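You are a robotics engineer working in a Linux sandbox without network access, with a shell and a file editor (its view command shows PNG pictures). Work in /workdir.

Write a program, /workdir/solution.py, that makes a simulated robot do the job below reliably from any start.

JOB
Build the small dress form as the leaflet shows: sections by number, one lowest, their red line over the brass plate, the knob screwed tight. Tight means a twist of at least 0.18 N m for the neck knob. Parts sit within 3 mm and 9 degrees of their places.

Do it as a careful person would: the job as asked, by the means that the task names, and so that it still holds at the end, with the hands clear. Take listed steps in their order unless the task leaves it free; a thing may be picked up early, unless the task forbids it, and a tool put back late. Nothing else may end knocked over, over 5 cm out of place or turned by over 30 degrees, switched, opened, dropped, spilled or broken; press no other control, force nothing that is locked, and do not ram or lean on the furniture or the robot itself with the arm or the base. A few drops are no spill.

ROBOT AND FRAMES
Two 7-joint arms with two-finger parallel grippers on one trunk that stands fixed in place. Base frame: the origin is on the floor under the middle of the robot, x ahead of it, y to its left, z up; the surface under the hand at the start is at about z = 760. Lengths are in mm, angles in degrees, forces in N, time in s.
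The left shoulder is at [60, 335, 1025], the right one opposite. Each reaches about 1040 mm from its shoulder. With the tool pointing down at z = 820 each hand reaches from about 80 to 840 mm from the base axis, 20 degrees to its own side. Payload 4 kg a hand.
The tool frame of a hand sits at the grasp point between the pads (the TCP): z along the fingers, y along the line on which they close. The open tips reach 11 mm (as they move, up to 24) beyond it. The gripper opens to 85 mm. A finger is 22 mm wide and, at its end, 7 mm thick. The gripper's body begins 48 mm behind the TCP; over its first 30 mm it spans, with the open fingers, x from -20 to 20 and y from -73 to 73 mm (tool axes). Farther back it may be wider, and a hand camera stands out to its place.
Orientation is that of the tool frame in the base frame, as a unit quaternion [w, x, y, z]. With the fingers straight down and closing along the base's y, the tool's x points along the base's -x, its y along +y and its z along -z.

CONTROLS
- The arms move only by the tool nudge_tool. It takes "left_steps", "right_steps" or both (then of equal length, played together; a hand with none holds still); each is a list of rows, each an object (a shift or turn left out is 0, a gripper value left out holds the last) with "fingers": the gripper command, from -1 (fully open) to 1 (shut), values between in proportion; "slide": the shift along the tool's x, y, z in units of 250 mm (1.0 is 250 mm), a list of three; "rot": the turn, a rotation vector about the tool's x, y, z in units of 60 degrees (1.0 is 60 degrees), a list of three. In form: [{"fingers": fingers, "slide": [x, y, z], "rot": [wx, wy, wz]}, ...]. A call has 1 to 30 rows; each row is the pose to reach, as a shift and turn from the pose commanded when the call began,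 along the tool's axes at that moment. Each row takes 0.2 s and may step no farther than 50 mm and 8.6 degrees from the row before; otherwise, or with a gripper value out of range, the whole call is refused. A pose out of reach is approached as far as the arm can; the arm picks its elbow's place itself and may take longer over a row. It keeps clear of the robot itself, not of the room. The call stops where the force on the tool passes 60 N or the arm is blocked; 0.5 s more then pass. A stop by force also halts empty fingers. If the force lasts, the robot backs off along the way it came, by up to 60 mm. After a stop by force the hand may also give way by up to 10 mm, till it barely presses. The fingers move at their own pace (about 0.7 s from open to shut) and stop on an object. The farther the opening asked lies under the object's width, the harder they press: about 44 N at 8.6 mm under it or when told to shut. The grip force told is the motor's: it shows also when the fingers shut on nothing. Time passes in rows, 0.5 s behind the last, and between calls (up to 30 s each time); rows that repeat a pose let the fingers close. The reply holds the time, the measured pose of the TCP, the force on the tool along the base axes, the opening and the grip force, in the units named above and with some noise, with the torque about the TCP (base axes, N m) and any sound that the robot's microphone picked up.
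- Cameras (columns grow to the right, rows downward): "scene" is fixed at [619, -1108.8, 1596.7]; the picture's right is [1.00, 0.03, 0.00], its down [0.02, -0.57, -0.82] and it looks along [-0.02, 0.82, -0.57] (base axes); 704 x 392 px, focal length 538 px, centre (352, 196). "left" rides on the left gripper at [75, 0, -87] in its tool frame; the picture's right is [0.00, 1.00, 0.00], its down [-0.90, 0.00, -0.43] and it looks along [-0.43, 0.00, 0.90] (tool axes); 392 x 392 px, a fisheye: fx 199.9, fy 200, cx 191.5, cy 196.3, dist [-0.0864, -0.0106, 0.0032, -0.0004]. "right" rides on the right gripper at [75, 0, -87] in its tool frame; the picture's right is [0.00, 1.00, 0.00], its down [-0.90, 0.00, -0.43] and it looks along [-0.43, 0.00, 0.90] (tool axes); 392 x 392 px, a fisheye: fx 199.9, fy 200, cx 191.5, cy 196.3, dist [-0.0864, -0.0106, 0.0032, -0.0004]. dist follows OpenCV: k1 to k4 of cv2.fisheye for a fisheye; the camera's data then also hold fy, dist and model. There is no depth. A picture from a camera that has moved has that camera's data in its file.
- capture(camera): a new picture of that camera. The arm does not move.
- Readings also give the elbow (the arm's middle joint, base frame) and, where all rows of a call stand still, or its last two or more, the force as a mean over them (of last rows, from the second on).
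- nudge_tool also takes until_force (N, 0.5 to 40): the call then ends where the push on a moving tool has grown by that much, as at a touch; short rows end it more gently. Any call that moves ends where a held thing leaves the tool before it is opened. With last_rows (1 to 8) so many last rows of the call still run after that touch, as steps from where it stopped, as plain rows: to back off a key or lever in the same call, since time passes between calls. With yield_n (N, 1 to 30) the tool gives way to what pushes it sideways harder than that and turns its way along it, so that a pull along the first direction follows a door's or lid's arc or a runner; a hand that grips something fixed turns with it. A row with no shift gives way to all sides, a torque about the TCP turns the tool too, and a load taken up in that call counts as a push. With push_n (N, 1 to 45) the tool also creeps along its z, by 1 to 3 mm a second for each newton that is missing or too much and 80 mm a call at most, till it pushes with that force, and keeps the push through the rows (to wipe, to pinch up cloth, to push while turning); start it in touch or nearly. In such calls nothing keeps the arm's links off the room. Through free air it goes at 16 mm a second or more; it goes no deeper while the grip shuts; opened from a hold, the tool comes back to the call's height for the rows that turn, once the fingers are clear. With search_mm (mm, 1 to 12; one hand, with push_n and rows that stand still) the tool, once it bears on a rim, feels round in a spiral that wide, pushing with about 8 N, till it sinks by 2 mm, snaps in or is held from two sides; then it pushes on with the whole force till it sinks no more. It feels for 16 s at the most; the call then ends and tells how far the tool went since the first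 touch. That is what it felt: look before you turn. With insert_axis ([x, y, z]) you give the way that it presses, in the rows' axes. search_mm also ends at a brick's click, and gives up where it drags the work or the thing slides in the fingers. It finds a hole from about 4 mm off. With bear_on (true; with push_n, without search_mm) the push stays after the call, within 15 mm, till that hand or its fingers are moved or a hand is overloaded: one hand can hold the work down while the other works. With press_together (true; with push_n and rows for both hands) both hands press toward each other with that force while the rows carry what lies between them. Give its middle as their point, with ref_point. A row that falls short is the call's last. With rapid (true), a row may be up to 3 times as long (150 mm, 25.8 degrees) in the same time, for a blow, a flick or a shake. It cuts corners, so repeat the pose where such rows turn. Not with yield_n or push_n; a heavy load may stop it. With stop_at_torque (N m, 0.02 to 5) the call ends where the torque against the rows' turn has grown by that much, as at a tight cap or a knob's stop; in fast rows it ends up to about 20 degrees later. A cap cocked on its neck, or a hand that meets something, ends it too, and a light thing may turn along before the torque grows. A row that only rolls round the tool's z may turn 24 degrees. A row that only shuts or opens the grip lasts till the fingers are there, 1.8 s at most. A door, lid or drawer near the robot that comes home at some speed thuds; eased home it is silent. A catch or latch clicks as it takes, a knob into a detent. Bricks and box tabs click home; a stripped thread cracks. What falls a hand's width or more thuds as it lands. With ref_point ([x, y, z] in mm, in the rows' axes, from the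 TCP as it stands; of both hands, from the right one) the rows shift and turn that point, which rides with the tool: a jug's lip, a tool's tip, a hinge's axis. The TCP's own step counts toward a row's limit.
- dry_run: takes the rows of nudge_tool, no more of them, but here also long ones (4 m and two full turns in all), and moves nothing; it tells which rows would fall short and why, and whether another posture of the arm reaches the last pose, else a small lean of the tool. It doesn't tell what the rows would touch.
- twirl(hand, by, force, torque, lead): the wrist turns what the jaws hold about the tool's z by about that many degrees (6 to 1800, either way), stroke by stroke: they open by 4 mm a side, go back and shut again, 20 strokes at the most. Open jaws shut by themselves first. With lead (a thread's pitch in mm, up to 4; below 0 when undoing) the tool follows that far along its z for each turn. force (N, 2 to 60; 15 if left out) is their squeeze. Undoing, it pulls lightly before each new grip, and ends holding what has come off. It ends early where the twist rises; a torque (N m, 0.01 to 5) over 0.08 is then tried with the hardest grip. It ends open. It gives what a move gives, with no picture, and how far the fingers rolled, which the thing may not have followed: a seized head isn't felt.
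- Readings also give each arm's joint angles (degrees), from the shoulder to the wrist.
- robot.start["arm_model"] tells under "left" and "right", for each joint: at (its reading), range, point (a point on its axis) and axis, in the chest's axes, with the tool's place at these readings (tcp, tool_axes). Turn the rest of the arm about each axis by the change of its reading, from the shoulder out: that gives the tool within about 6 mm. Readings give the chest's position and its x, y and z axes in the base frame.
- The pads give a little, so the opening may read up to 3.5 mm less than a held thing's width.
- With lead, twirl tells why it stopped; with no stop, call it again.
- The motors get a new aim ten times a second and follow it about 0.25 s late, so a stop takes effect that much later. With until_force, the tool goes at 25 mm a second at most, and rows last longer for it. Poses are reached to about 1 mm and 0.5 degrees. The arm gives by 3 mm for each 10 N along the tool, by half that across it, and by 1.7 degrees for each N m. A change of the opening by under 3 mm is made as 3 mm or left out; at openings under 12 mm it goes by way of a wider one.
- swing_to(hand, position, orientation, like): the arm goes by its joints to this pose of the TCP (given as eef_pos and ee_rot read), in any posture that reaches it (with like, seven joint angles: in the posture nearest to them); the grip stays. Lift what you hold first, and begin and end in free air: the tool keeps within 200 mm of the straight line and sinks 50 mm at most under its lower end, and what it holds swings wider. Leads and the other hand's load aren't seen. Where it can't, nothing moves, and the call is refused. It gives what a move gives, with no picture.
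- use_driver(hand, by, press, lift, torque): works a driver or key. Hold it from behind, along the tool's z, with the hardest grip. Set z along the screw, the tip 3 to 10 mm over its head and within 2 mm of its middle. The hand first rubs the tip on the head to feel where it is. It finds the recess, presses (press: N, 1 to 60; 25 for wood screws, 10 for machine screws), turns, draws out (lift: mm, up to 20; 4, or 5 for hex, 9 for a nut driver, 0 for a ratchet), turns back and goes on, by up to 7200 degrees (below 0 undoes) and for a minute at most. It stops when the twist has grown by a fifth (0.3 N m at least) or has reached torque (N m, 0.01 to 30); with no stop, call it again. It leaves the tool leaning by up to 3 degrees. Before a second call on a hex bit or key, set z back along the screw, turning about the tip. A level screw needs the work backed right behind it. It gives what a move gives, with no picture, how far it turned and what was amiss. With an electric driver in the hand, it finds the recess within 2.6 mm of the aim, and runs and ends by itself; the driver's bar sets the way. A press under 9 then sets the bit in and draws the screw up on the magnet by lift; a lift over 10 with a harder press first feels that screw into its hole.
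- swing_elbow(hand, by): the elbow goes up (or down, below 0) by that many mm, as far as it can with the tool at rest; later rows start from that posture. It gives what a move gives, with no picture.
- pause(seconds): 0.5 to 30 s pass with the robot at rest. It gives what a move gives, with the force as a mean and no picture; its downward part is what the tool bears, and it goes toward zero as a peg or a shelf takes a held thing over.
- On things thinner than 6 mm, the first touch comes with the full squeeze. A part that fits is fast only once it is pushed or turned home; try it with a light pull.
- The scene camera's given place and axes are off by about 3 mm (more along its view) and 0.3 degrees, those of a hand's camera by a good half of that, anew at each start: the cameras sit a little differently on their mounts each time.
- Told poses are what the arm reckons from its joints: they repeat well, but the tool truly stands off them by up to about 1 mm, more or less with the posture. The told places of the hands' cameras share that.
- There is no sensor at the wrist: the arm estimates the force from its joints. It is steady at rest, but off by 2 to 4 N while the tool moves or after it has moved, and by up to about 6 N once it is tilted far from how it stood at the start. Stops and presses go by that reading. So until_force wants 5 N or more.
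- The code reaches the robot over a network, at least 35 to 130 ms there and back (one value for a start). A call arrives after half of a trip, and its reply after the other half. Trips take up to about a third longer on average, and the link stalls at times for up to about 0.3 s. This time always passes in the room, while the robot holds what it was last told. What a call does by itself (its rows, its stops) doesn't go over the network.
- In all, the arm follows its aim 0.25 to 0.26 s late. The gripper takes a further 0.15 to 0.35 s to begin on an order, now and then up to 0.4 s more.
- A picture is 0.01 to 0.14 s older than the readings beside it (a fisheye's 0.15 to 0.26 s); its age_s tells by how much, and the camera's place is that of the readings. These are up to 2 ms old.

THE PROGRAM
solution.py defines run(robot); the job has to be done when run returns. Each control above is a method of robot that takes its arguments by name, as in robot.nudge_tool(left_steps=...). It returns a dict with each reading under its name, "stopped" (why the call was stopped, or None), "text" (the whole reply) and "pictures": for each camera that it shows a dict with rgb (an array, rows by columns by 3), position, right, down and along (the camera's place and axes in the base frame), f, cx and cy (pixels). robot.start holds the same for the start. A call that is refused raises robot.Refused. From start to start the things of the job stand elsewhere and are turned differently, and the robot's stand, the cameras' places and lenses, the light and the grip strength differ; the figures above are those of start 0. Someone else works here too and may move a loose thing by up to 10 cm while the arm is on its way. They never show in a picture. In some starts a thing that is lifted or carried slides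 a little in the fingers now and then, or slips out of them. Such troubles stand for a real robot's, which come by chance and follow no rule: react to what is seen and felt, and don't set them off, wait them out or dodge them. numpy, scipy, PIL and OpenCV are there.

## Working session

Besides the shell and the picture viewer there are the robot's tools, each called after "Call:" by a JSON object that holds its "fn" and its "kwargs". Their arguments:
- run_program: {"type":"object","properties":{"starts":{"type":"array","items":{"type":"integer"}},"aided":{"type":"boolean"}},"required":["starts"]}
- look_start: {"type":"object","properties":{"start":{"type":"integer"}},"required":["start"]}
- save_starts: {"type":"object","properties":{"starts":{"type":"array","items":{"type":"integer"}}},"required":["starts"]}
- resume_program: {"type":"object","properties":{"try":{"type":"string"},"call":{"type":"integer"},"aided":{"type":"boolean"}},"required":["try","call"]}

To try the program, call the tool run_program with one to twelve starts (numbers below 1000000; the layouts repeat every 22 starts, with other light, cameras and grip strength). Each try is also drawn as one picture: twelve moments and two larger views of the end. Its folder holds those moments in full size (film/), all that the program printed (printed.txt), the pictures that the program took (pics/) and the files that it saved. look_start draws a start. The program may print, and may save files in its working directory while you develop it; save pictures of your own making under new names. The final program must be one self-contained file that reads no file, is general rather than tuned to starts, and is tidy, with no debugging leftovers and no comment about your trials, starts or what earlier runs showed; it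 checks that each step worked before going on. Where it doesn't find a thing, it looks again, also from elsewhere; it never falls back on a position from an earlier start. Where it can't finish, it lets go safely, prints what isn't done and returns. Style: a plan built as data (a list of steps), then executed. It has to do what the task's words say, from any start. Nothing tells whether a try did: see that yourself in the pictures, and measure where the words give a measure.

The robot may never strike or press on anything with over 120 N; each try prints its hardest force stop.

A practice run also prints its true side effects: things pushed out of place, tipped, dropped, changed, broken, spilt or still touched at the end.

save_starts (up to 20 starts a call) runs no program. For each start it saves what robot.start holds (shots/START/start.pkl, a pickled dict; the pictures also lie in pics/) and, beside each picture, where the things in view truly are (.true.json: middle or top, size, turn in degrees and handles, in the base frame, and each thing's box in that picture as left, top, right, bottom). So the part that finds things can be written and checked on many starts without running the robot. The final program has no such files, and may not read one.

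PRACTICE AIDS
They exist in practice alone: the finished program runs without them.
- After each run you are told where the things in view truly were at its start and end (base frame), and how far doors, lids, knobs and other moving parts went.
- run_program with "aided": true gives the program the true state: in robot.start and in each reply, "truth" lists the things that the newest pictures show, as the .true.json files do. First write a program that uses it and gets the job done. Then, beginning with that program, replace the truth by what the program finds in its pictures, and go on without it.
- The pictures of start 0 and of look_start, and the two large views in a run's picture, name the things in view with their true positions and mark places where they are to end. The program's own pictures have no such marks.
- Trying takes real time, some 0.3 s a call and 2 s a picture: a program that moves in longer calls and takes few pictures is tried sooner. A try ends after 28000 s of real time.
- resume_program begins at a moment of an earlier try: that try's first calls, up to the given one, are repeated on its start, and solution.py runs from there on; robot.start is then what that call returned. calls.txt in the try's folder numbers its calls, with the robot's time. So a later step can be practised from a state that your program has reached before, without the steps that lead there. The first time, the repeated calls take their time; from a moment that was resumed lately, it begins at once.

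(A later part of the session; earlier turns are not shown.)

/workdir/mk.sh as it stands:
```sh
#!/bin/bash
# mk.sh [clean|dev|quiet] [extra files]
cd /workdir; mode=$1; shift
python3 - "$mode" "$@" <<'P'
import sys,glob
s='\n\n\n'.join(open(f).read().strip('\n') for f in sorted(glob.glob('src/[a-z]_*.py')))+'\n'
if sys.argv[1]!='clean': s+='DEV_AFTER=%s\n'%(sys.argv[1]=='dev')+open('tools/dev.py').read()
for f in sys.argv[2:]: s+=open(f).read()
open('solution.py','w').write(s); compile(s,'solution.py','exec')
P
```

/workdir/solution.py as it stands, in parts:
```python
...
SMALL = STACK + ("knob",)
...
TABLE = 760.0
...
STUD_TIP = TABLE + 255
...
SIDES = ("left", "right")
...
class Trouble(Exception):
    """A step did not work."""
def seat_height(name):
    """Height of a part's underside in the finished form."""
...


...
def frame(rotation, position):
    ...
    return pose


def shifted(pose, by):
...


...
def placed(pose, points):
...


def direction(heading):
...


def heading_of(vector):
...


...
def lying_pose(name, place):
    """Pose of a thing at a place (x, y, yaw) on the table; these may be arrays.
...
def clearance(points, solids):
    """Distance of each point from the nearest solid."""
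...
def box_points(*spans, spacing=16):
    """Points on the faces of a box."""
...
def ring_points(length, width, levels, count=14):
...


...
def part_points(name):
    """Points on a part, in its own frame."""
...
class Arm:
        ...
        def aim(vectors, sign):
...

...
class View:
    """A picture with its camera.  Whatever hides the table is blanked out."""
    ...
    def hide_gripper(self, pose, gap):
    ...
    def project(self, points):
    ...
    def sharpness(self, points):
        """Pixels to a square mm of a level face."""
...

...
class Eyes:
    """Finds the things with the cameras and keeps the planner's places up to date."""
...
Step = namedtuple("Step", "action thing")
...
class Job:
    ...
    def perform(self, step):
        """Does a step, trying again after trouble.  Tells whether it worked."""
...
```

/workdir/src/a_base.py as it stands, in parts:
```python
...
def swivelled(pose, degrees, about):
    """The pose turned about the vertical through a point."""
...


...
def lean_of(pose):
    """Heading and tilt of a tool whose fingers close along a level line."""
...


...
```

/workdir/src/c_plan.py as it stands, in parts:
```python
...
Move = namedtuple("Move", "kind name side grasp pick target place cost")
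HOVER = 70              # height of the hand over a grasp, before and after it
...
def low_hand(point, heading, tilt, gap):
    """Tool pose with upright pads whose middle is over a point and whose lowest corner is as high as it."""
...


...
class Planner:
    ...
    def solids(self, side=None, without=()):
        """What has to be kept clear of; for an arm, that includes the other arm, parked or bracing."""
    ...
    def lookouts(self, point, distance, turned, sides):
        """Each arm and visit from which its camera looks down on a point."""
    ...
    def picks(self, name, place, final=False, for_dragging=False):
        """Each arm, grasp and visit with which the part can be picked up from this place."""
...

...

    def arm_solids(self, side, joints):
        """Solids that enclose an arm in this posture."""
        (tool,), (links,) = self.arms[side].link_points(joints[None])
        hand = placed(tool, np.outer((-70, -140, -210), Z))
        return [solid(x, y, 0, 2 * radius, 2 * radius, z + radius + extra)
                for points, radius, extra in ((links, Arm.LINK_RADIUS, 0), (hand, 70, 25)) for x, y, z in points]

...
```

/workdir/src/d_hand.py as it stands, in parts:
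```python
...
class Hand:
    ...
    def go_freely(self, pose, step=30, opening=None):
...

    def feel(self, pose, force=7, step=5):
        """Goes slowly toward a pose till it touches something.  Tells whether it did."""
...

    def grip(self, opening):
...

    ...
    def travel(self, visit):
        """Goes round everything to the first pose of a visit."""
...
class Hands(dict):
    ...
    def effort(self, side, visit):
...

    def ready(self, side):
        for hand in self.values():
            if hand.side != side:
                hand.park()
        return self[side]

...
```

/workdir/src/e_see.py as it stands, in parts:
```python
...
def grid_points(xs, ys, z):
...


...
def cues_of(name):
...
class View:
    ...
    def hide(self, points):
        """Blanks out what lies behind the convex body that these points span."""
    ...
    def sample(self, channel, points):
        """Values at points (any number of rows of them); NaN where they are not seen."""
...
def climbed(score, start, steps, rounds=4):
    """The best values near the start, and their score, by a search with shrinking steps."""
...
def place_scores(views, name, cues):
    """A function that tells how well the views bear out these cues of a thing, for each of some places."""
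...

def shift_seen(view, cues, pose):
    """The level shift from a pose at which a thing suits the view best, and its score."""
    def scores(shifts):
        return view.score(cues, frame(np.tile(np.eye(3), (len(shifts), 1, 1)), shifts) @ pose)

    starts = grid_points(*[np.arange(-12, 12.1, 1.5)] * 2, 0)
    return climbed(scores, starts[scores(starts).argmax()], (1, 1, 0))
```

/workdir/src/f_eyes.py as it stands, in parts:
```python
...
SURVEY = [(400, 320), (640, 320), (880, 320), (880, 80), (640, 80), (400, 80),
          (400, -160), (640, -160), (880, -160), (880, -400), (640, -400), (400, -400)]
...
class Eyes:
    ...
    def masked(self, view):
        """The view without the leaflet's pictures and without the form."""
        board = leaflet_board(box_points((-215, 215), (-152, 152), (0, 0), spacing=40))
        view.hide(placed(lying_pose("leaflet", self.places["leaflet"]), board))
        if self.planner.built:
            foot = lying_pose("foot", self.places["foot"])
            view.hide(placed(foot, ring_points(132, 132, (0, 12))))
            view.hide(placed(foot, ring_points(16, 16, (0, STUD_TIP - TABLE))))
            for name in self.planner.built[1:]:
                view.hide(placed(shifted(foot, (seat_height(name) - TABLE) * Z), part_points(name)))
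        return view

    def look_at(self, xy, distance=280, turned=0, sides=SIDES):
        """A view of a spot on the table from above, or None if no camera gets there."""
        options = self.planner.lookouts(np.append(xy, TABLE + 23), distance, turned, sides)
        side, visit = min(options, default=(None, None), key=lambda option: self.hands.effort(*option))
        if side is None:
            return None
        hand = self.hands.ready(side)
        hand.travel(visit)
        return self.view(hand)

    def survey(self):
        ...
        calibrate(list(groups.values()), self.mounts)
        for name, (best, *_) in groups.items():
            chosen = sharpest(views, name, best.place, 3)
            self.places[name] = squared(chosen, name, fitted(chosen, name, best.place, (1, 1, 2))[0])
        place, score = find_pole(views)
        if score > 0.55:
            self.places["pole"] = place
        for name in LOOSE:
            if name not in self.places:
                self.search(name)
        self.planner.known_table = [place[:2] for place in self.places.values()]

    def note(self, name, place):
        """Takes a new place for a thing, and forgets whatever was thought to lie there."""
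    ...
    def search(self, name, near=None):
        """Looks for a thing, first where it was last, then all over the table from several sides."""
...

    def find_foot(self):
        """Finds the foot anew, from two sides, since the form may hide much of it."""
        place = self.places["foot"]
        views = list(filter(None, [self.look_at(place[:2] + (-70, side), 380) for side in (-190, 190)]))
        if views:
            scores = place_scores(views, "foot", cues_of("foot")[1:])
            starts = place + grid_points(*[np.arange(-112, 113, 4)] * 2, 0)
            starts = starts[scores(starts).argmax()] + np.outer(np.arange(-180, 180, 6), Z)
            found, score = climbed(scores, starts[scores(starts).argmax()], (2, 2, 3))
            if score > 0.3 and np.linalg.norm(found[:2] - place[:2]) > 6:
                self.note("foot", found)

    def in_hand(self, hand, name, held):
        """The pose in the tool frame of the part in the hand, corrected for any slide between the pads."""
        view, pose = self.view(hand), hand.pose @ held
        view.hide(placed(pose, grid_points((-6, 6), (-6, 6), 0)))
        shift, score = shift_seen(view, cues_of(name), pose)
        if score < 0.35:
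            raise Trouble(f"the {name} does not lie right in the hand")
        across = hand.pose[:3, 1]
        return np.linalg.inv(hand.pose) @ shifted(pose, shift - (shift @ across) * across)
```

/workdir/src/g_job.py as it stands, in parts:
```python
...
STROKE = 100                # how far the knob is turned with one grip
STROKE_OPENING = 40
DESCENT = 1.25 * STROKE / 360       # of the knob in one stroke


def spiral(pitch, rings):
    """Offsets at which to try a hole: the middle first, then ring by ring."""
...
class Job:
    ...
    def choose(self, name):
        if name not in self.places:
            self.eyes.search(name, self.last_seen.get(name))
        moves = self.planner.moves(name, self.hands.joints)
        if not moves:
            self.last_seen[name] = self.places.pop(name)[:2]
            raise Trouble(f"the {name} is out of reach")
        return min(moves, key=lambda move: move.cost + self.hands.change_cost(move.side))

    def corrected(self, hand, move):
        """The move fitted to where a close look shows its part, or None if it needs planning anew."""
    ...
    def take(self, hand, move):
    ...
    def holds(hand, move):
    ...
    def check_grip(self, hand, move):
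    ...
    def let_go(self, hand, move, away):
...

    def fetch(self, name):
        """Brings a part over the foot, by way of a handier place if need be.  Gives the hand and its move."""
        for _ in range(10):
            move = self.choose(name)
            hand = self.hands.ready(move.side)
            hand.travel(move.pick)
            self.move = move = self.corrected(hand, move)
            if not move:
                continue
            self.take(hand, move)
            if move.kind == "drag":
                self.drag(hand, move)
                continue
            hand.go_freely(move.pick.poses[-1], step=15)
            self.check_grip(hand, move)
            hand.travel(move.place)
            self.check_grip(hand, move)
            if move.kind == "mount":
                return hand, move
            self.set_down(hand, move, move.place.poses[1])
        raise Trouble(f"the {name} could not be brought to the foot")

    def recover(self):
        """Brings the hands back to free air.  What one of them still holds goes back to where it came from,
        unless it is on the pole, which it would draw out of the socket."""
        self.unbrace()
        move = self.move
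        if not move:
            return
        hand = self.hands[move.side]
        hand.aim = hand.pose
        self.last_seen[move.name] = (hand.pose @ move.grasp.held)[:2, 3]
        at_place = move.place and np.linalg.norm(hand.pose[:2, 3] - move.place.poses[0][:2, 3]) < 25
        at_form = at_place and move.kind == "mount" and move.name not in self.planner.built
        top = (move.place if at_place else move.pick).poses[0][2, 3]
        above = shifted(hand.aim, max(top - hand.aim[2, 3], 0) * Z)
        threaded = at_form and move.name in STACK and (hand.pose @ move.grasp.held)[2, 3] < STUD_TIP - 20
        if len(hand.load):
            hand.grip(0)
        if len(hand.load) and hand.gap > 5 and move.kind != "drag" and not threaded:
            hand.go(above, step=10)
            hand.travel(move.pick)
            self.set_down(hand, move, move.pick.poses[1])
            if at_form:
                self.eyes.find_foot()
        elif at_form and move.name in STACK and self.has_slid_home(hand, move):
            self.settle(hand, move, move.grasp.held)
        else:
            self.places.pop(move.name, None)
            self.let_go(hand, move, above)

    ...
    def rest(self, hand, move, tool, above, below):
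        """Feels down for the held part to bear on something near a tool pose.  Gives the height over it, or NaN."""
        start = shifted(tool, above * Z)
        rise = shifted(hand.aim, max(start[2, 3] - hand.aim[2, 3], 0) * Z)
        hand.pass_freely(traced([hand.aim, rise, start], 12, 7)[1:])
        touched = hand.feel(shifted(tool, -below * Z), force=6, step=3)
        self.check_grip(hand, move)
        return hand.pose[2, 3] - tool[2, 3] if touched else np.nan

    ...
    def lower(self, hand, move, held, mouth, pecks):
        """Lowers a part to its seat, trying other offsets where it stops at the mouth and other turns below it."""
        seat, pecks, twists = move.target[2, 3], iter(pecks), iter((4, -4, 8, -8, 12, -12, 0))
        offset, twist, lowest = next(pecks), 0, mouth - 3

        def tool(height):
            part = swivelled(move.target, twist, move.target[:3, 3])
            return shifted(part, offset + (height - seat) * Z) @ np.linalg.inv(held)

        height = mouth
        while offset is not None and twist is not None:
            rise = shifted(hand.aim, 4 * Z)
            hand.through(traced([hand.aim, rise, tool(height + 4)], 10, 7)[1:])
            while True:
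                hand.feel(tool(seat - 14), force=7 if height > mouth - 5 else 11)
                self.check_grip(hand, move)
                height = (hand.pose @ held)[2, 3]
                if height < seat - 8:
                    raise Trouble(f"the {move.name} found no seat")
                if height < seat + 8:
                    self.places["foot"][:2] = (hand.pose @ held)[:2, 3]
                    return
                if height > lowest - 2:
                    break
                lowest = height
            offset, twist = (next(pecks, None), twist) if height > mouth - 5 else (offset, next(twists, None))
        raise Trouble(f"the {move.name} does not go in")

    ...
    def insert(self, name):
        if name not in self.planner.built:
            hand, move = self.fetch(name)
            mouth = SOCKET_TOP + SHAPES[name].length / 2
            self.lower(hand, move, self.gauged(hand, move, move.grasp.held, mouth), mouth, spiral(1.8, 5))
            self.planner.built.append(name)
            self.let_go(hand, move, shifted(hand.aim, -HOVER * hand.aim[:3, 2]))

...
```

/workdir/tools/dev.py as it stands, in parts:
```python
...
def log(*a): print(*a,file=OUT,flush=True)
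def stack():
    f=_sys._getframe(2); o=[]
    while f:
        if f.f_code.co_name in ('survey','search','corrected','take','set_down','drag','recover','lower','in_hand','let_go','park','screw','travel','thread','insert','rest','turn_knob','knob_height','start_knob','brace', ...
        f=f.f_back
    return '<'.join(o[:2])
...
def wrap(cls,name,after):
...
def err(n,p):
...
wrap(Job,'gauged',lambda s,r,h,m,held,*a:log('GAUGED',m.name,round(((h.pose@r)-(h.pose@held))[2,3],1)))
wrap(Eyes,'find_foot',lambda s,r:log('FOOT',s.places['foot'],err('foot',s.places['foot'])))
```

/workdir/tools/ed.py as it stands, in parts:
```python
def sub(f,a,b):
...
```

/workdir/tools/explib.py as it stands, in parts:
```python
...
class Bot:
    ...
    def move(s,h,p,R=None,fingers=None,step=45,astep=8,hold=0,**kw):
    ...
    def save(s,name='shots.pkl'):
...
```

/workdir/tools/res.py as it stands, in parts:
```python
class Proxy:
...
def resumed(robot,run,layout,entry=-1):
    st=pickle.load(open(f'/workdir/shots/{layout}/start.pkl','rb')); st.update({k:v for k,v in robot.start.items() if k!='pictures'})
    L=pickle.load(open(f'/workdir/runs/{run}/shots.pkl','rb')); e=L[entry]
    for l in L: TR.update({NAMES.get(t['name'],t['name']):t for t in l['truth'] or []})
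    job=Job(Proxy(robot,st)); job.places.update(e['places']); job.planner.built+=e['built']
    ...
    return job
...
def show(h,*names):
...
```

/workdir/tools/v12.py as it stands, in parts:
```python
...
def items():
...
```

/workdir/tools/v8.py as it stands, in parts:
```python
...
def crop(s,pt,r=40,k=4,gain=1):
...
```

```bash
cd /workdir && python3 - <<'P'
import sys; sys.path.insert(0,'tools')
from ed import sub
# ---- pole
sub('g_job.py','''DESCENT = 1.25 * STROKE / 360       # of the knob in one stroke
''','''DESCENT = 1.25 * STROKE / 360       # of the knob in one stroke
POLE_PACE = 1               # mm to a row when feeling with the pole, which a brisk touch tilts between the pads
''')
sub('g_job.py','''force=6, step=3)
        self.check_grip(hand, move)
''','''force=6, step=POLE_PACE if move.name == "pole" else 3)
        self.check_grip(hand, move)
''')
sub('g_job.py','''        offset, twist, lowest = next(pecks), 0, mouth - 3
''','''        offset, twist, lowest = next(pecks), 0, mouth - 3
        pace, tolerance = (POLE_PACE, 3.5) if move.name == "pole" else (5, 8)
''')
sub('g_job.py','force=7 if height > mouth - 5 else 11)','force=7 if height > mouth - 5 else 11, step=pace)')
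sub('g_job.py','height < seat - 8:','height < seat - tolerance:')
sub('g_job.py','height < seat + 8:','height < seat + tolerance:')
sub('g_job.py','''mouth, spiral(1.8, 5))
''','''mouth, spiral(1.8, 3))
            hand.grip(move.grasp.opening)
            hand.grip(0)
            if not self.holds(hand, move):
                raise Trouble(f"the {name} does not stand by itself")
''')
# ---- fallen parts
sub('g_job.py','''        if name not in self.places:
            self.eyes.search(name, self.last_seen.get(name))
''','''        if name not in self.places:
            self.clear_foot()
            self.eyes.search(name, self.last_seen.get(name))
''')
sub('g_job.py','''            self.last_seen[name] = self.places.pop(name)[:2]
            raise Trouble(f"the {name} is out of reach")
''','''            self.last_seen[name] = self.places.pop(name)[:2]
            if name in SMALL and np.linalg.norm(self.last_seen[name] - self.places["foot"][:2]) < 130:
                self.shove(self.last_seen[name])
            raise Trouble(f"the {name} is out of reach")
''')
sub('g_job.py','''    def fetch(self, name):
''','''    def shove(self, xy):
        """Pushes away what lies on the foot, or too close to it to be taken.  Tells whether a hand got there."""
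        side, visit = self.hands.easiest(self.planner.shoves(xy))
        if side:
            hand = self.hands.ready(side)
            hand.travel(visit)
            hand.grip(0)
            for pose in visit.poses[1:-1]:
                if hand.feel(pose, force=9):
                    break
            hand.go_freely(shifted(hand.aim, -HOVER * hand.aim[:3, 2]))
            hand.grip(85)
        return bool(side)

    def clear_foot(self):
        for _ in range(3):
            stray = self.eyes.inspect_foot()
            if stray is None or not self.shove(stray):
                return

    def fetch(self, name):
''')
sub('g_job.py','self.eyes.find_foot()','self.clear_foot()')
sub('d_hand.py','''    def ready(self, side):
''','''    def easiest(self, options):
        """The one with least effort among pairs of an arm and a visit."""
        return min(options, default=(None, None), key=lambda option: self.effort(*option))

    def ready(self, side):
''')
sub('f_eyes.py','''        options = self.planner.lookouts(np.append(xy, TABLE + 23), distance, turned, sides)
        side, visit = min(options, default=(None, None), key=lambda option: self.hands.effort(*option))
''','''        side, visit = self.hands.easiest(self.planner.lookouts(np.append(xy, TABLE + 23), distance, turned, sides))
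''')
sub('f_eyes.py','''        if self.planner.built:
            foot = lying_pose("foot", self.places["foot"])
            view.hide(placed(foot, ring_points(132, 132, (0, 12))))
            view.hide(placed(foot, ring_points(16, 16, (0, STUD_TIP - TABLE))))
            for name in self.planner.built[1:]:
                view.hide(placed(shifted(foot, (seat_height(name) - TABLE) * Z), part_points(name)))
        return view
''','''        if self.planner.built:
            self.hide_form(view, ring_points(132, 132, (0, 12)))
        return view

    def hide_form(self, view, on_foot):
        """Blanks out what is built, and a body that is given by points in the foot's frame."""
        foot = lying_pose("foot", self.places["foot"])
        view.hide(placed(foot, on_foot))
        for name in self.planner.built:
            points = ring_points(16, 16, (0, STUD_TIP - TABLE)) if name == "pole" else \\
                part_points(name) + (seat_height(name) - TABLE) * Z
            view.hide(placed(foot, points))
''')
s=open('src/f_eyes.py').read()
a=s.index('    def find_foot(self):'); b=s.index('    def in_hand(')
s=s[:a]+'''    def inspect_foot(self):
        """Finds the foot anew, from two sides, since the form may hide much of it.
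        Gives a spot where something lies on it, or None."""
        place = self.places["foot"]
        views = list(filter(None, [self.look_at(place[:2] + (-70, side), 380) for side in (-190, 190)]))
        if not views:
            return None
        found, score = foot_near(views, place)
        if score > 0.3 and np.linalg.norm(found[:2] - place[:2]) > 6:
            self.note("foot", found)
        for view in views:
            self.hide_form(view, box_points((-18, 18), (-53, -33), (12, 18)))
        return stray_on_foot(views, self.places["foot"])

'''+s[b:]
open('src/f_eyes.py','w').write(s)
sub('e_see.py','''def shift_seen(view, cues, pose):
''','''def foot_near(views, place):
    """Place and score of the foot as far round a place as it may have been moved."""
    scores = place_scores(views, "foot", cues_of("foot")[1:])
    starts = place + grid_points(*[np.arange(-112, 113, 4)] * 2, 0)
    starts = starts[scores(starts).argmax()] + np.outer(np.arange(-180, 180, 6), Z)
    return climbed(scores, starts[scores(starts).argmax()], (2, 2, 3))


def stray_on_foot(views, place):
    """The spot on the black rim of the foot that shows the colour of wood, or None."""
    rim = np.append(place[:2], TABLE + 10) + 56 * direction(np.arange(0, 360, 5))
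    tints = []
    for view in views:
        grey = view.sample("grey", rim[None])[0]
        if np.isfinite(grey).any():
            tints.append(np.nanpercentile(grey, 70) - grey)
    tint = np.nan_to_num(np.fmin.reduce(tints + [np.full(len(rim), np.nan)]))
    tint = ndimage.gaussian_filter1d(tint, 2.5, mode="wrap")
    return rim[tint.argmax(), :2] if tint.max() > 0.25 else None


def shift_seen(view, cues, pose):
''')
sub('c_plan.py','''    def arm_solids(self, side, joints):
''','''    def shoves(self, xy):
        """Each arm and visit that takes shut fingers sideways past the form, through a spot on or beside the foot."""
        middle, without = self.places["foot"][:2], ["foot", "form"]
        heading, radius = heading_of(xy - middle), max(np.linalg.norm(xy - middle) - 5, 51)
        lift = np.interp(radius, (51, 75), (9, 0))
        spot = np.append(middle, TABLE + 10) + radius * direction(heading)
        for side, sense, swivel in product(SIDES, (90, -90), (0, -30, 30)):
            tool, way = low_hand(spot, heading + 180 + swivel, 56, 0), 70 * direction(heading + sense)
            poses = [shifted(tool, -way), shifted(tool, lift * Z), shifted(tool, way)]
            first, last = (shifted(pose, -HOVER * tool[:3, 2]) for pose in poses[::2])
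            visit = self.visit(side, [shifted(first, 20 * Z), *poses, last], 0, without)
            if visit:
                goal = spot + 1.5 * way
                room = min(clearance(goal[None], self.solids(without=without))[0], 60)
                uncharted = Delaunay(self.known_table).find_simplex(goal[:2]) < 0
                yield side, visit._replace(cost=visit.cost + abs(swivel) / 10 - room / 3 + 10 * uncharted)

    def arm_solids(self, side, joints):
''')
s=open('tools/dev.py').read()
s=s.replace("wrap(Eyes,'find_foot',lambda s,r:log('FOOT',s.places['foot'],err('foot',s.places['foot'])))","wrap(Eyes,'inspect_foot',lambda s,r:log('FOOT',err('foot',s.places['foot']),'stray',r))").replace("'find_foot',","'inspect_foot','shove',")
open('tools/dev.py','w').write(s)
P
./mk.sh clean; awk 'length>120' solution.py
cat > /tmp/t6.py <<'P'
import json,glob,sys,types,numpy as np
from PIL import Image
src=open('/workdir/solution.py').read().replace("return rim[tint.argmax(), :2] if tint.max() > 0.25 else None","return round(float(tint.max()),2),int(tint.argmax()*5)")
exec(src)
print(open('/workdir/runs/039_start111/pics/258_left.json').read()[:400].replace('\n','').replace('  ',''))
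P
python3 /tmp/t6.py; awk '$1>=186 && $1<=204 {printf "%s:%s:%s ", $1,$2,substr($4,1,3)}' runs/039_start111/calls.txt; echo; grep -n capture runs/039_start111/calls.txt | awk '{printf "%s ", $1}' | sed 's/[0-9]*://g' | cut -c1-300
```

```text
{"position": [676.7, 117.2, 1062.3], "right": [-0.3246, -0.9458, -0.0008], "down": [-0.9299, 0.319, 0.1833], "along": [-0.1732, 0.0603, -0.983], "f": 199.9, "cx": 191.5, "cy": 196.3, "fy": 200.0, "dist": [-0.0864, -0.0106, 0.0032, -0.0004], "model": "fisheye", "age_s": 0.2}
186:427.1:cap 187:428.6:nud 188:430.6:nud 189:432.4:nud 190:433.9:nud 191:437.9:nud 192:438.8:nud 193:440.5:nud 194:441.3:nud 195:442.6:nud 196:446.0:swi 197:446.0:cap 198:450.2:swi 199:453.8:swi 200:457.2:swi 201:458.9:swi 202:458.9:cap 203:460.0:nud 204:462.2:nud 
5 7 9 11 13 15 17 19 21 23 25 27 29 31 33 35 37 39 44 46 48 50 54 66 68 81 97 103 115 122 134 140 153 163 176 184 186 197 202 219 221 225 228 231 233 235 238 240 242 244 246 248 250 252 256 260 262 264 267 269 271 273 275 277 279 281 283 285 288 292 294 296 299 301 303 305 307 309 311 313 317 321 32
```

```bash
cd /workdir && cat > /tmp/t6.py <<'P'
import json,glob,sys,types,pickle,numpy as np
from PIL import Image
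src=open('/workdir/solution.py').read().replace("return rim[tint.argmax(), :2] if tint.max() > 0.25 else None","return round(float(tint.max()),2),int(tint.argmax()*5),int(np.isfinite(np.fmin.reduce(tints+[np.full(72,np.nan)])).sum())")
exec(src)
def test(views,foot,built):
    e=Eyes.__new__(Eyes); e.places={'foot':foot}; e.planner=types.SimpleNamespace(built=built)
    for v in views: e.hide_form(v,box_points((-18,18),(-53,-33),(12,18)))
    return stray_on_foot(views,foot)
o=[]
for f in sorted(glob.glob('/workdir/runs/039_start111/pics/2[5-9]*.json')):
    p=json.load(open(f)); p['rgb']=np.array(Image.open(f[:-4]+'png').convert('RGB')); p['position']=np.array(p['position'])
    o.append(test([View('left',p,np.zeros(6))],np.array([685,118,143.]),['pole','spacer','hem','hip','belly']))
print(o)
for d in sorted(glob.glob('/workdir/runs/038*')):
    L=pickle.load(open(d+'/shots.pkl','rb')); o=[]
    for e in L:
        if 'foot' not in e['places']: continue
        f=e['places']['foot']; p=e['pic']; off=np.array(p['position'])-(*f[:2],770)
        if off[2]<200 or np.linalg.norm(off[:2])>1.1*off[2]: continue
        v=View(e['cam'],p,e['mounts'][e['cam']]); v.hide_gripper(e['pose'],e['gap'])
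        if e['tag'].startswith('in_hand'): continue
        o.append(test([v],f,e['built'])[0])
    print(d[-2:],o,end=' ')
P
python3 /tmp/t6.py 2>&1 | cut -c1-1500
cat > tools/x13.py <<'P'
def run1(robot):
    st=pickle.load(open('/workdir/shots/1/start.pkl','rb')); st.update({k:v for k,v in robot.start.items() if k!='pictures'})
    job=Job(Proxy(robot,st)); job.hands['right'].parked=True
    job.places.update({k:np.array(v,float) for k,v in dict(foot=(685,118,143),leaflet=(808,366,-63),block=(885,-151,-61),rib=(391,114,16),bust=(535,386,-47),shoulder=(486,317,-59),neck=(430,3,-93),knob=(744,-88,0)).items()})
    job.planner.known_table=[p[:2] for p in job.places.values()]+[np.array(p) for p in ((575,-235),(957,-102),(410,245))]
    job.planner.built+=['pole','spacer','hem','hip','belly']; job.last_seen['waist']=np.array([620,60.])
    print(job.perform(Step('thread','waist')))
    for l in open('log.txt'):
        if l.startswith(('FOOT','MOVE','SEATED','NOTICE')) or ' shove' in l: print(l[:100].strip())
P
./mk.sh quiet tools/res.py tools/x13.py
```

```text
[(0.44, 220, 28), (0.45, 220, 39), (0.37, 220, 48), (0.29, 160, 49), (0.75, 200, 52), (0.66, 225, 51), (0.51, 180, 49), (0.09, 265, 44), (0.45, 220, 26), (0.0, 0, 0), (0.0, 0, 1), (0.0, 0, 0), (0.48, 210, 43), (0.49, 210, 47), (0.45, 210, 46), (0.48, 245, 44)]
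40 [] 41 [] 42 [] 43 [0.04, 0.04, 0.01, 0.0] 44 [0.13, 0.0] 45 [0.15, 0.03] 46 [] 48 [] 49 [0.11, 0.15, 0.12] 50 [0.09, 0.08] 53 [0.0, 0.0] 55 [0.2, 0.0, 0.01, 0.0, 0.08] 
```

Call:
{"fn": "resume_program", "kwargs": {"try": "039_start111", "call": 221, "aided": true}}

```text
start 111: the program ran to its end; ended at 1384 s after 494 calls; force stops 0; side effects: none; picture: runs/044_start111/film.png
truly, at the start (base frame, mm): form foot middle [685.0, 118.0, 777.0], turned 143.0 degrees; form pole middle [957.0, -102.0, 770.0], turned 32.0 degrees; hem spacer middle [717.0, -166.0, 770.0], turned -76.0 degrees; hem section middle [410.0, 245.0, 772.0], turned -57.0 degrees; hip section middle [601.0, -53.0, 772.0], turned -142.0 degrees; belly section middle [533.0, 198.0, 771.0], turned -71.0 degrees; waist section middle [575.0, -235.0, 771.0], turned 56.0 degrees; rib section middle [391.0, 114.0, 771.0], turned 16.0 degrees; bust section middle [535.0, 386.0, 773.0], turned -47.0 degrees; shoulder section middle [486.0, 317.0, 773.0], turned -59.0 degrees; form neck middle [430.0, 3.0, 770.0], turned -93.0 degrees; neck knob middle [744.0, -88.0, 775.0], turned -128.0 degrees; pole block middle [885.0, -151.0, 777.0], turned -61.0 degrees; leaflet middle [808.0, 366.0, 893.0], turned -63.0 degrees
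truly, at the end (base frame, mm): form foot middle [685.0, 118.0, 777.0], turned 143.0 degrees; form pole middle [685.0, 118.0, 892.0], turned 54.0 degrees; hem section middle [685.0, 118.0, 830.0], turned 149.0 degrees; hip section middle [685.0, 118.0, 854.0], turned 147.0 degrees; belly section middle [685.0, 118.0, 877.0], turned 147.0 degrees; waist section middle [685.0, 118.0, 899.0], turned 142.0 degrees; rib section middle [391.0, 114.0, 771.0], turned 16.0 degrees; bust section middle [535.0, 386.0, 773.0], turned -47.0 degrees; shoulder section middle [486.0, 317.0, 773.0], turned -59.0 degrees; form neck middle [430.0, 3.0, 770.0], turned -93.0 degrees; neck knob middle [744.0, -88.0, 775.0], turned -128.0 degrees; interfacing sheet middle [1079.0, -425.0, 760.0], its own corners [[1342.0, -482.0, 760.0], [1179.0, -182.0, 760.0], [825.0, -370.0, 760.0], [987.0, -670.0, 761.0]], 100% lying open; pole block middle [885.0, -151.0, 777.0], turned -61.0 degrees
  7.1, -0. ]))]
NOTICE waist False  wrong: []
NOTICE waist False  wrong: []
NOTICE waist False  wrong: []
NOTICE waist False  wrong: [('knob', array([-0.8, -7. , -0. ]))]
NOTICE waist False  wrong: [('knob', array([-0.8, -7. , -0. ]))]
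NOTICE waist False  wrong: [('knob', array([-0.8, -7. , -0. ]))]
NOTICE waist False  wrong: [('knob', array([-0.8, -7. , -0. ]))]
NOTICE waist False  wrong: [('knob', array([-0.8, -7. , -0. ]))]
NOTICE waist False  wrong: [('knob', array([-0.8, -7. , -0. ]))]
NOTICE waist False  wrong: [('knob', array([-0.8, -7. , -0. ]))]
NOTICE waist False  wrong: [('knob', array([-0.8, -7. , -0. ]))]
NOTICE waist False  wrong: [('knob', array([-0.8, -7. , -0. ]))]
FOOT [0. 0. 0.] stray None
NOTICE waist False  wrong: []
NOTICE waist False  wrong: []
NOTICE waist False  wrong: []
NOTICE waist False  wrong: []
NOTICE waist False  wrong: []
NOTICE waist False  wrong: []
NOTICE waist False  wrong: []
NOTICE waist False  wrong: []
NOTICE waist False  wrong: []
NOTICE waist False  wrong: []
NOTICE waist False  wrong: []
NOTICE waist False  wrong: []
NOTICE waist False  wrong: []
NOTICE waist False  wrong: []
NOTICE waist False  wrong: []
NOTICE waist False  wrong: [('knob', array([-0.6, -7.8, -0. ]))]
NOTICE waist False  wrong: [('knob', array([-0.6, -7.8, -0. ]))]
NOTICE waist False  wrong: [('knob', array([-0.6, -7.8, -0. ]))]
NOTICE waist False  wrong: [('knob', array([-0.6, -7.8, -0. ]))]
NOTICE waist False  wrong: [('knob', array([-0.6, -7.8, -0. ]))]
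NOTICE waist False  wrong: [('knob', array([-0.6, -7.8, -0. ]))]
NOTICE waist False  wrong: [('knob', array([-0.6, -7.8, -0. ]))]
NOTICE waist False  wrong: [('knob', array([-0.6, -7.8, -0. ]))]
NOTICE waist False  wrong: [('knob', array([-0.6, -7.8, -0. ]))]
FOOT [0. 0. 0.] stray None
NOTICE waist False  wrong: []
NOTICE waist False  wrong: []
NOTICE waist False  wrong: []
NOTICE waist False  wrong: []
NOTICE waist False  wrong: []
NOTICE waist False  wrong: []
NOTICE waist False  wrong: []
NOTICE waist False  wrong: []
NOTICE waist False  wrong: []
NOTICE waist False  wrong: []
NOTICE waist False  wrong: []
NOTICE waist False  wrong: []
NOTICE waist False  wrong: []
NOTICE waist False  wrong: []
NOTICE waist False  wrong: []
NOTICE waist False  wrong: []
NOTICE waist False  wrong: []
NOTICE waist False  wrong: []
NOTICE waist False  wrong: []
NOTICE waist False  wrong: []
NOTICE waist False  wrong: []
NOTICE waist False  wrong: []
NOTICE waist False  wrong: []
NOTICE waist False  wrong: []
```

```bash
cd /workdir && grep -E '^(FOOT|MOVE|SEATED|TROUBLE|NOTICE waist True)| shove' runs/044_start111/log.txt | cut -c1-118 | sed 's/ J \[.*//' | head -40; python3 - <<'P'
import pickle,numpy as np
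from PIL import Image, ImageDraw
L=pickle.load(open('runs/044_start111/shots.pkl','rb'))
idx=[i for i,e in enumerate(L) if 'inspect' in e['tag']]
print(idx)
last=None
for i,e in enumerate(L):
    t=[(t['centre'],t['yaw'],t['tilt']) for t in e['truth'] or [] if 'waist' in t['name']]
    if t and t!=last: print(i,t); last=t
o=Image.new('RGB',(392*4,392))
for k,i in enumerate(idx[:4]): o.paste(Image.fromarray(L[i]['pic']['rgb']),(392*k,0))
o.save('view/p111.png')
P
```

```text
FOOT [0. 0. 0.] stray None
TROUBLE the waist was not found
FOOT [0. 0. 0.] stray None
TROUBLE the waist was not found
FOOT [0. 0. 0.] stray None
TROUBLE the waist was not found
FOOT [0. 0. 0.] stray None
TROUBLE the waist was not found
FOOT [0. 0. 0.] stray None
TROUBLE the waist was not found
FOOT [0. 0. 0.] stray None
TROUBLE the waist was not found
FOOT [0. 0. 0.] stray None
TROUBLE the waist was not found
FOOT [0. 0. 0.] stray None
TROUBLE the waist was not found
[0, 1, 26, 27, 52, 53, 78, 79, 104, 105, 130, 131, 156, 157, 182, 183]
0 [([685.0, 118.0, 899.0], 142.0, 0)]
```

View /workdir/view/p111.png

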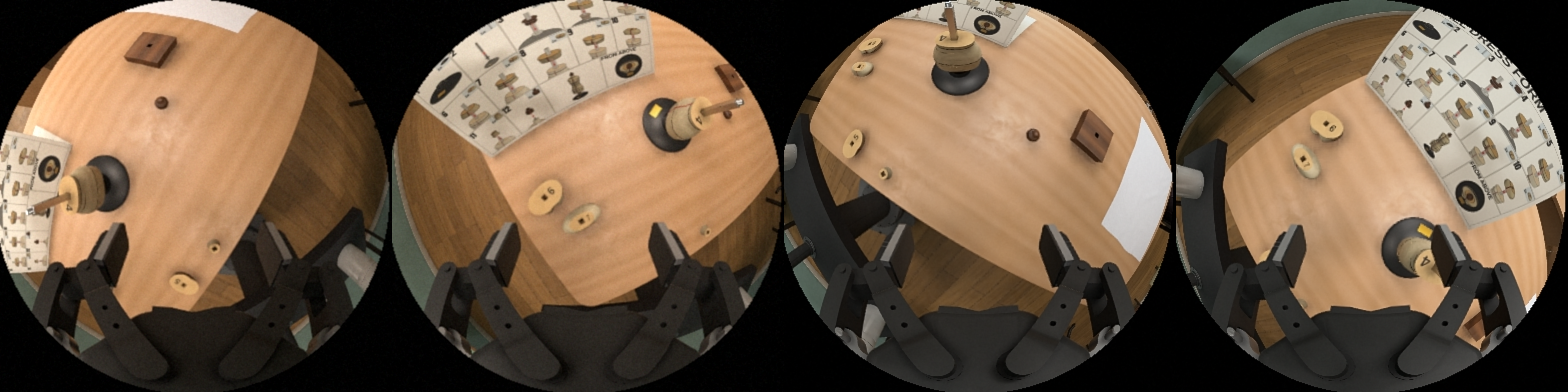

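```bash
cd /workdir && cat > tools/x13.py <<'P'
def lay(job,name,az,r,sw):
    P=job.planner; spot=np.append(job.places['foot'][:2],TABLE+19)+r*direction(az)
    for side,g,pick in sorted(P.picks(name,job.places[name]),key=lambda o:job.hands.effort(o[0],o[2])):
        h,t=lean_of(g.pose)
        if t<40: continue
        part=swivelled(lying_pose(name,job.places[name]),az+180+sw-h,np.zeros(3)); part[:3,3]=spot
        tool=part@np.linalg.inv(g.held); up=shifted(tool,-70*direction(az+180+sw)+30*Z)
        v=P.visit(side,[up,tool,up],g.opening,[name,'foot','form'])
        if v: break
    else: return print('cannot lay',name)
    hand=job.hands.ready(side); hand.travel(pick); m=job.corrected(hand,Move('stage',name,side,g,pick,part,v,0))
    job.take(hand,m); hand.go_freely(m.pick.poses[-1]); hand.travel(v); hand.feel(tool); job.let_go(hand,m,up); job.last_seen[name]=spot[:2]
    show(hand,name)
def run1(robot):
    st=pickle.load(open('/workdir/shots/1/start.pkl','rb')); st.update({k:v for k,v in robot.start.items() if k!='pictures'})
    job=Job(Proxy(robot,st)); job.hands['right'].parked=True
    job.places.update({k:np.array(v,float) for k,v in dict(foot=(685,118,143),leaflet=(808,366,-63),block=(885,-151,-61),rib=(391,114,16),bust=(535,386,-47),shoulder=(486,317,-59),neck=(430,3,-93),knob=(744,-88,0)).items()})
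    job.planner.known_table=[p[:2] for p in job.places.values()]+[np.array(p) for p in ((575,-235),(957,-102),(410,245))]
    job.planner.built+=['pole','spacer','hem','hip','belly','waist']
    global SURVEY; SURVEY=SURVEY[4:6]
    for case in CASES:
        try: lay(job,*case)
        except Exception as e: print('lay',repr(e)); break
        for k in range(2):
            try: m=job.choose(case[0]); print('CHOSE',m.name,m.kind,err(case[0],job.places[case[0]])); break
            except Trouble as e: print(e)
        print(TR[case[0]]['centre'],TR[case[0]]['tilt'],TR['foot']['centre'],TR['foot']['yaw'])
    for l in open('log.txt'):
        if l.startswith('FOOT') or ' shove' in l and 'stopped' in l: print(l[:60].strip())
CASES=(('rib',200,64,0),('neck',250,48,0),('shoulder',225,80,40),('knob',170,50,0))
P
./mk.sh quiet tools/res.py tools/x13.py
```

```text
(no output)
```

Call:
{"fn": "resume_program", "kwargs": {"try": "039_start111", "call": 221, "aided": true}}

```text
start 111: the program ran to its end; ended at 787 s after 146 calls; force stops 0; side effects: none; picture: runs/045_start111/film.png
truly, at the start (base frame, mm): form foot middle [685.0, 118.0, 777.0], turned 143.0 degrees; form pole middle [957.0, -102.0, 770.0], turned 32.0 degrees; hem spacer middle [717.0, -166.0, 770.0], turned -76.0 degrees; hem section middle [410.0, 245.0, 772.0], turned -57.0 degrees; hip section middle [601.0, -53.0, 772.0], turned -142.0 degrees; belly section middle [533.0, 198.0, 771.0], turned -71.0 degrees; waist section middle [575.0, -235.0, 771.0], turned 56.0 degrees; rib section middle [391.0, 114.0, 771.0], turned 16.0 degrees; bust section middle [535.0, 386.0, 773.0], turned -47.0 degrees; shoulder section middle [486.0, 317.0, 773.0], turned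 -59.0 degrees; form neck middle [430.0, 3.0, 770.0], turned -93.0 degrees; neck knob middle [744.0, -88.0, 775.0], turned -128.0 degrees; pole block middle [885.0, -151.0, 777.0], turned -61.0 degrees; leaflet middle [808.0, 366.0, 893.0], turned -63.0 degrees
truly, at the end (base frame, mm): form foot middle [685.0, 118.0, 777.0], turned 143.0 degrees; form pole middle [685.0, 118.0, 892.0], turned 54.0 degrees; hem section middle [685.0, 118.0, 830.0], turned 149.0 degrees; hip section middle [685.0, 118.0, 854.0], turned 147.0 degrees; belly section middle [685.0, 118.0, 877.0], turned 147.0 degrees; waist section middle [685.0, 118.0, 899.0], turned 142.0 degrees; rib section middle [564.0, 50.0, 771.0], turned 5.0 degrees; bust section middle [535.0, 386.0, 773.0], turned -47.0 degrees; shoulder section middle [486.0, 317.0, 773.0], turned -59.0 degrees; form neck middle [700.0, 29.0, 773.0], turned 165.0 degrees; neck knob middle [597.0, 146.0, 774.0], turned -108.0 degrees; leaflet middle [808.0, 366.0, 893.0], turned -63.0 degrees; pole block middle [885.0, -151.0, 777.0], turned -61.0 degrees
TRUE [('rib', [620.0, 94.0, 780.0], 20.0, 17)]
the rib is out of reach
CHOSE rib stage [-0.6  2.2 -0.1]
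[564.0, 50.0, 771.0] 0 [685.0, 118.0, 777.0] 143.0
TRUE [('neck', [668.0, 71.0, 784.0], -89.0, 10)]
the neck was not found
the neck was not found
[700.0, 29.0, 773.0] 99 [685.0, 118.0, 777.0] 143.0
cannot lay shoulder
CHOSE shoulder stage [0. 0. 0.]
[486.0, 317.0, 773.0] 0 [685.0, 118.0, 777.0] 143.0
TRUE [('knob', [631.0, 128.0, 788.0], 165.0, 10)]
CHOSE knob mount [ 2.2 -1.2 -0. ]
[597.0, 146.0, 774.0] 90 [685.0, 118.0, 777.0] 143.0
FOOT [0. 0. 0.] stray [632.4  98.8]
#23 542 l nudge shove [610.5 144.3 799.5] F [4.8 0.1 0.9]
FOOT [0. 0. 0.] stray None
FOOT [0. 0. 0.] stray None
FOOT [0. 0. 0.] stray [665.8  65.4]
#71 651 r nudge shove [695.   52.4 802.6] F [-0.8  2.4  3
FOOT [0. 0. 0.] stray None
FOOT [0. 0. 0.] stray None
FOOT [0. 0. 0.] stray [629.9 127.7]
FOOT [0. 0. 0.] stray None
```

```bash
cd /workdir && cat > /tmp/t7.py <<'P'
import pickle,numpy as np
from PIL import Image
exec(open('/workdir/solution.py').read().split('# ======== development')[0])
L=pickle.load(open('/workdir/runs/045_start111/shots.pkl','rb'))
c=[]
for i,e in enumerate(L):
    v=View(e['cam'],e['pic'],np.zeros(6))
    for t in e['truth'] or []:
        if t['name'] in('form neck','neck knob'):
            p=np.array(t['centre']); u,w=v.project(p[None]); 
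            if 25<u[0]<367 and 25<w[0]<260: c.append((t['name'],t['tilt']>60,-v.sharpness(p),i,u[0],w[0]))
o=Image.new('RGB',(1200,400)); 
for r,n in enumerate(('form neck','neck knob')):
    sel=[x for x in sorted(c) if x[0]==n and x[1]][:4]+[x for x in sorted(c) if x[0]==n and not x[1]][:2]
    for k,(_,_,s,i,u,w) in enumerate(sel):
        h=int(30*np.sqrt(-s))+4; o.paste(Image.fromarray(L[i]['pic']['rgb']).crop((u-h,w-h,u+h,w+h)).resize((200,200),Image.BICUBIC),(200*k,200*r))
    print([(x[3],round(-x[2],2)) for x in sel])
o.save('/workdir/view/fallen.png')
P
python3 /tmp/t7.py
```

```text
[(30, np.float64(0.57)), (24, np.float64(0.45)), (16, np.float64(0.45)), (25, np.float64(0.43)), (11, np.float64(1.05)), (10, np.float64(0.97))]
[(36, np.float64(0.46)), (35, np.float64(0.28)), (34, np.float64(0.17)), (31, np.float64(1.07)), (30, np.float64(1.02))]
```

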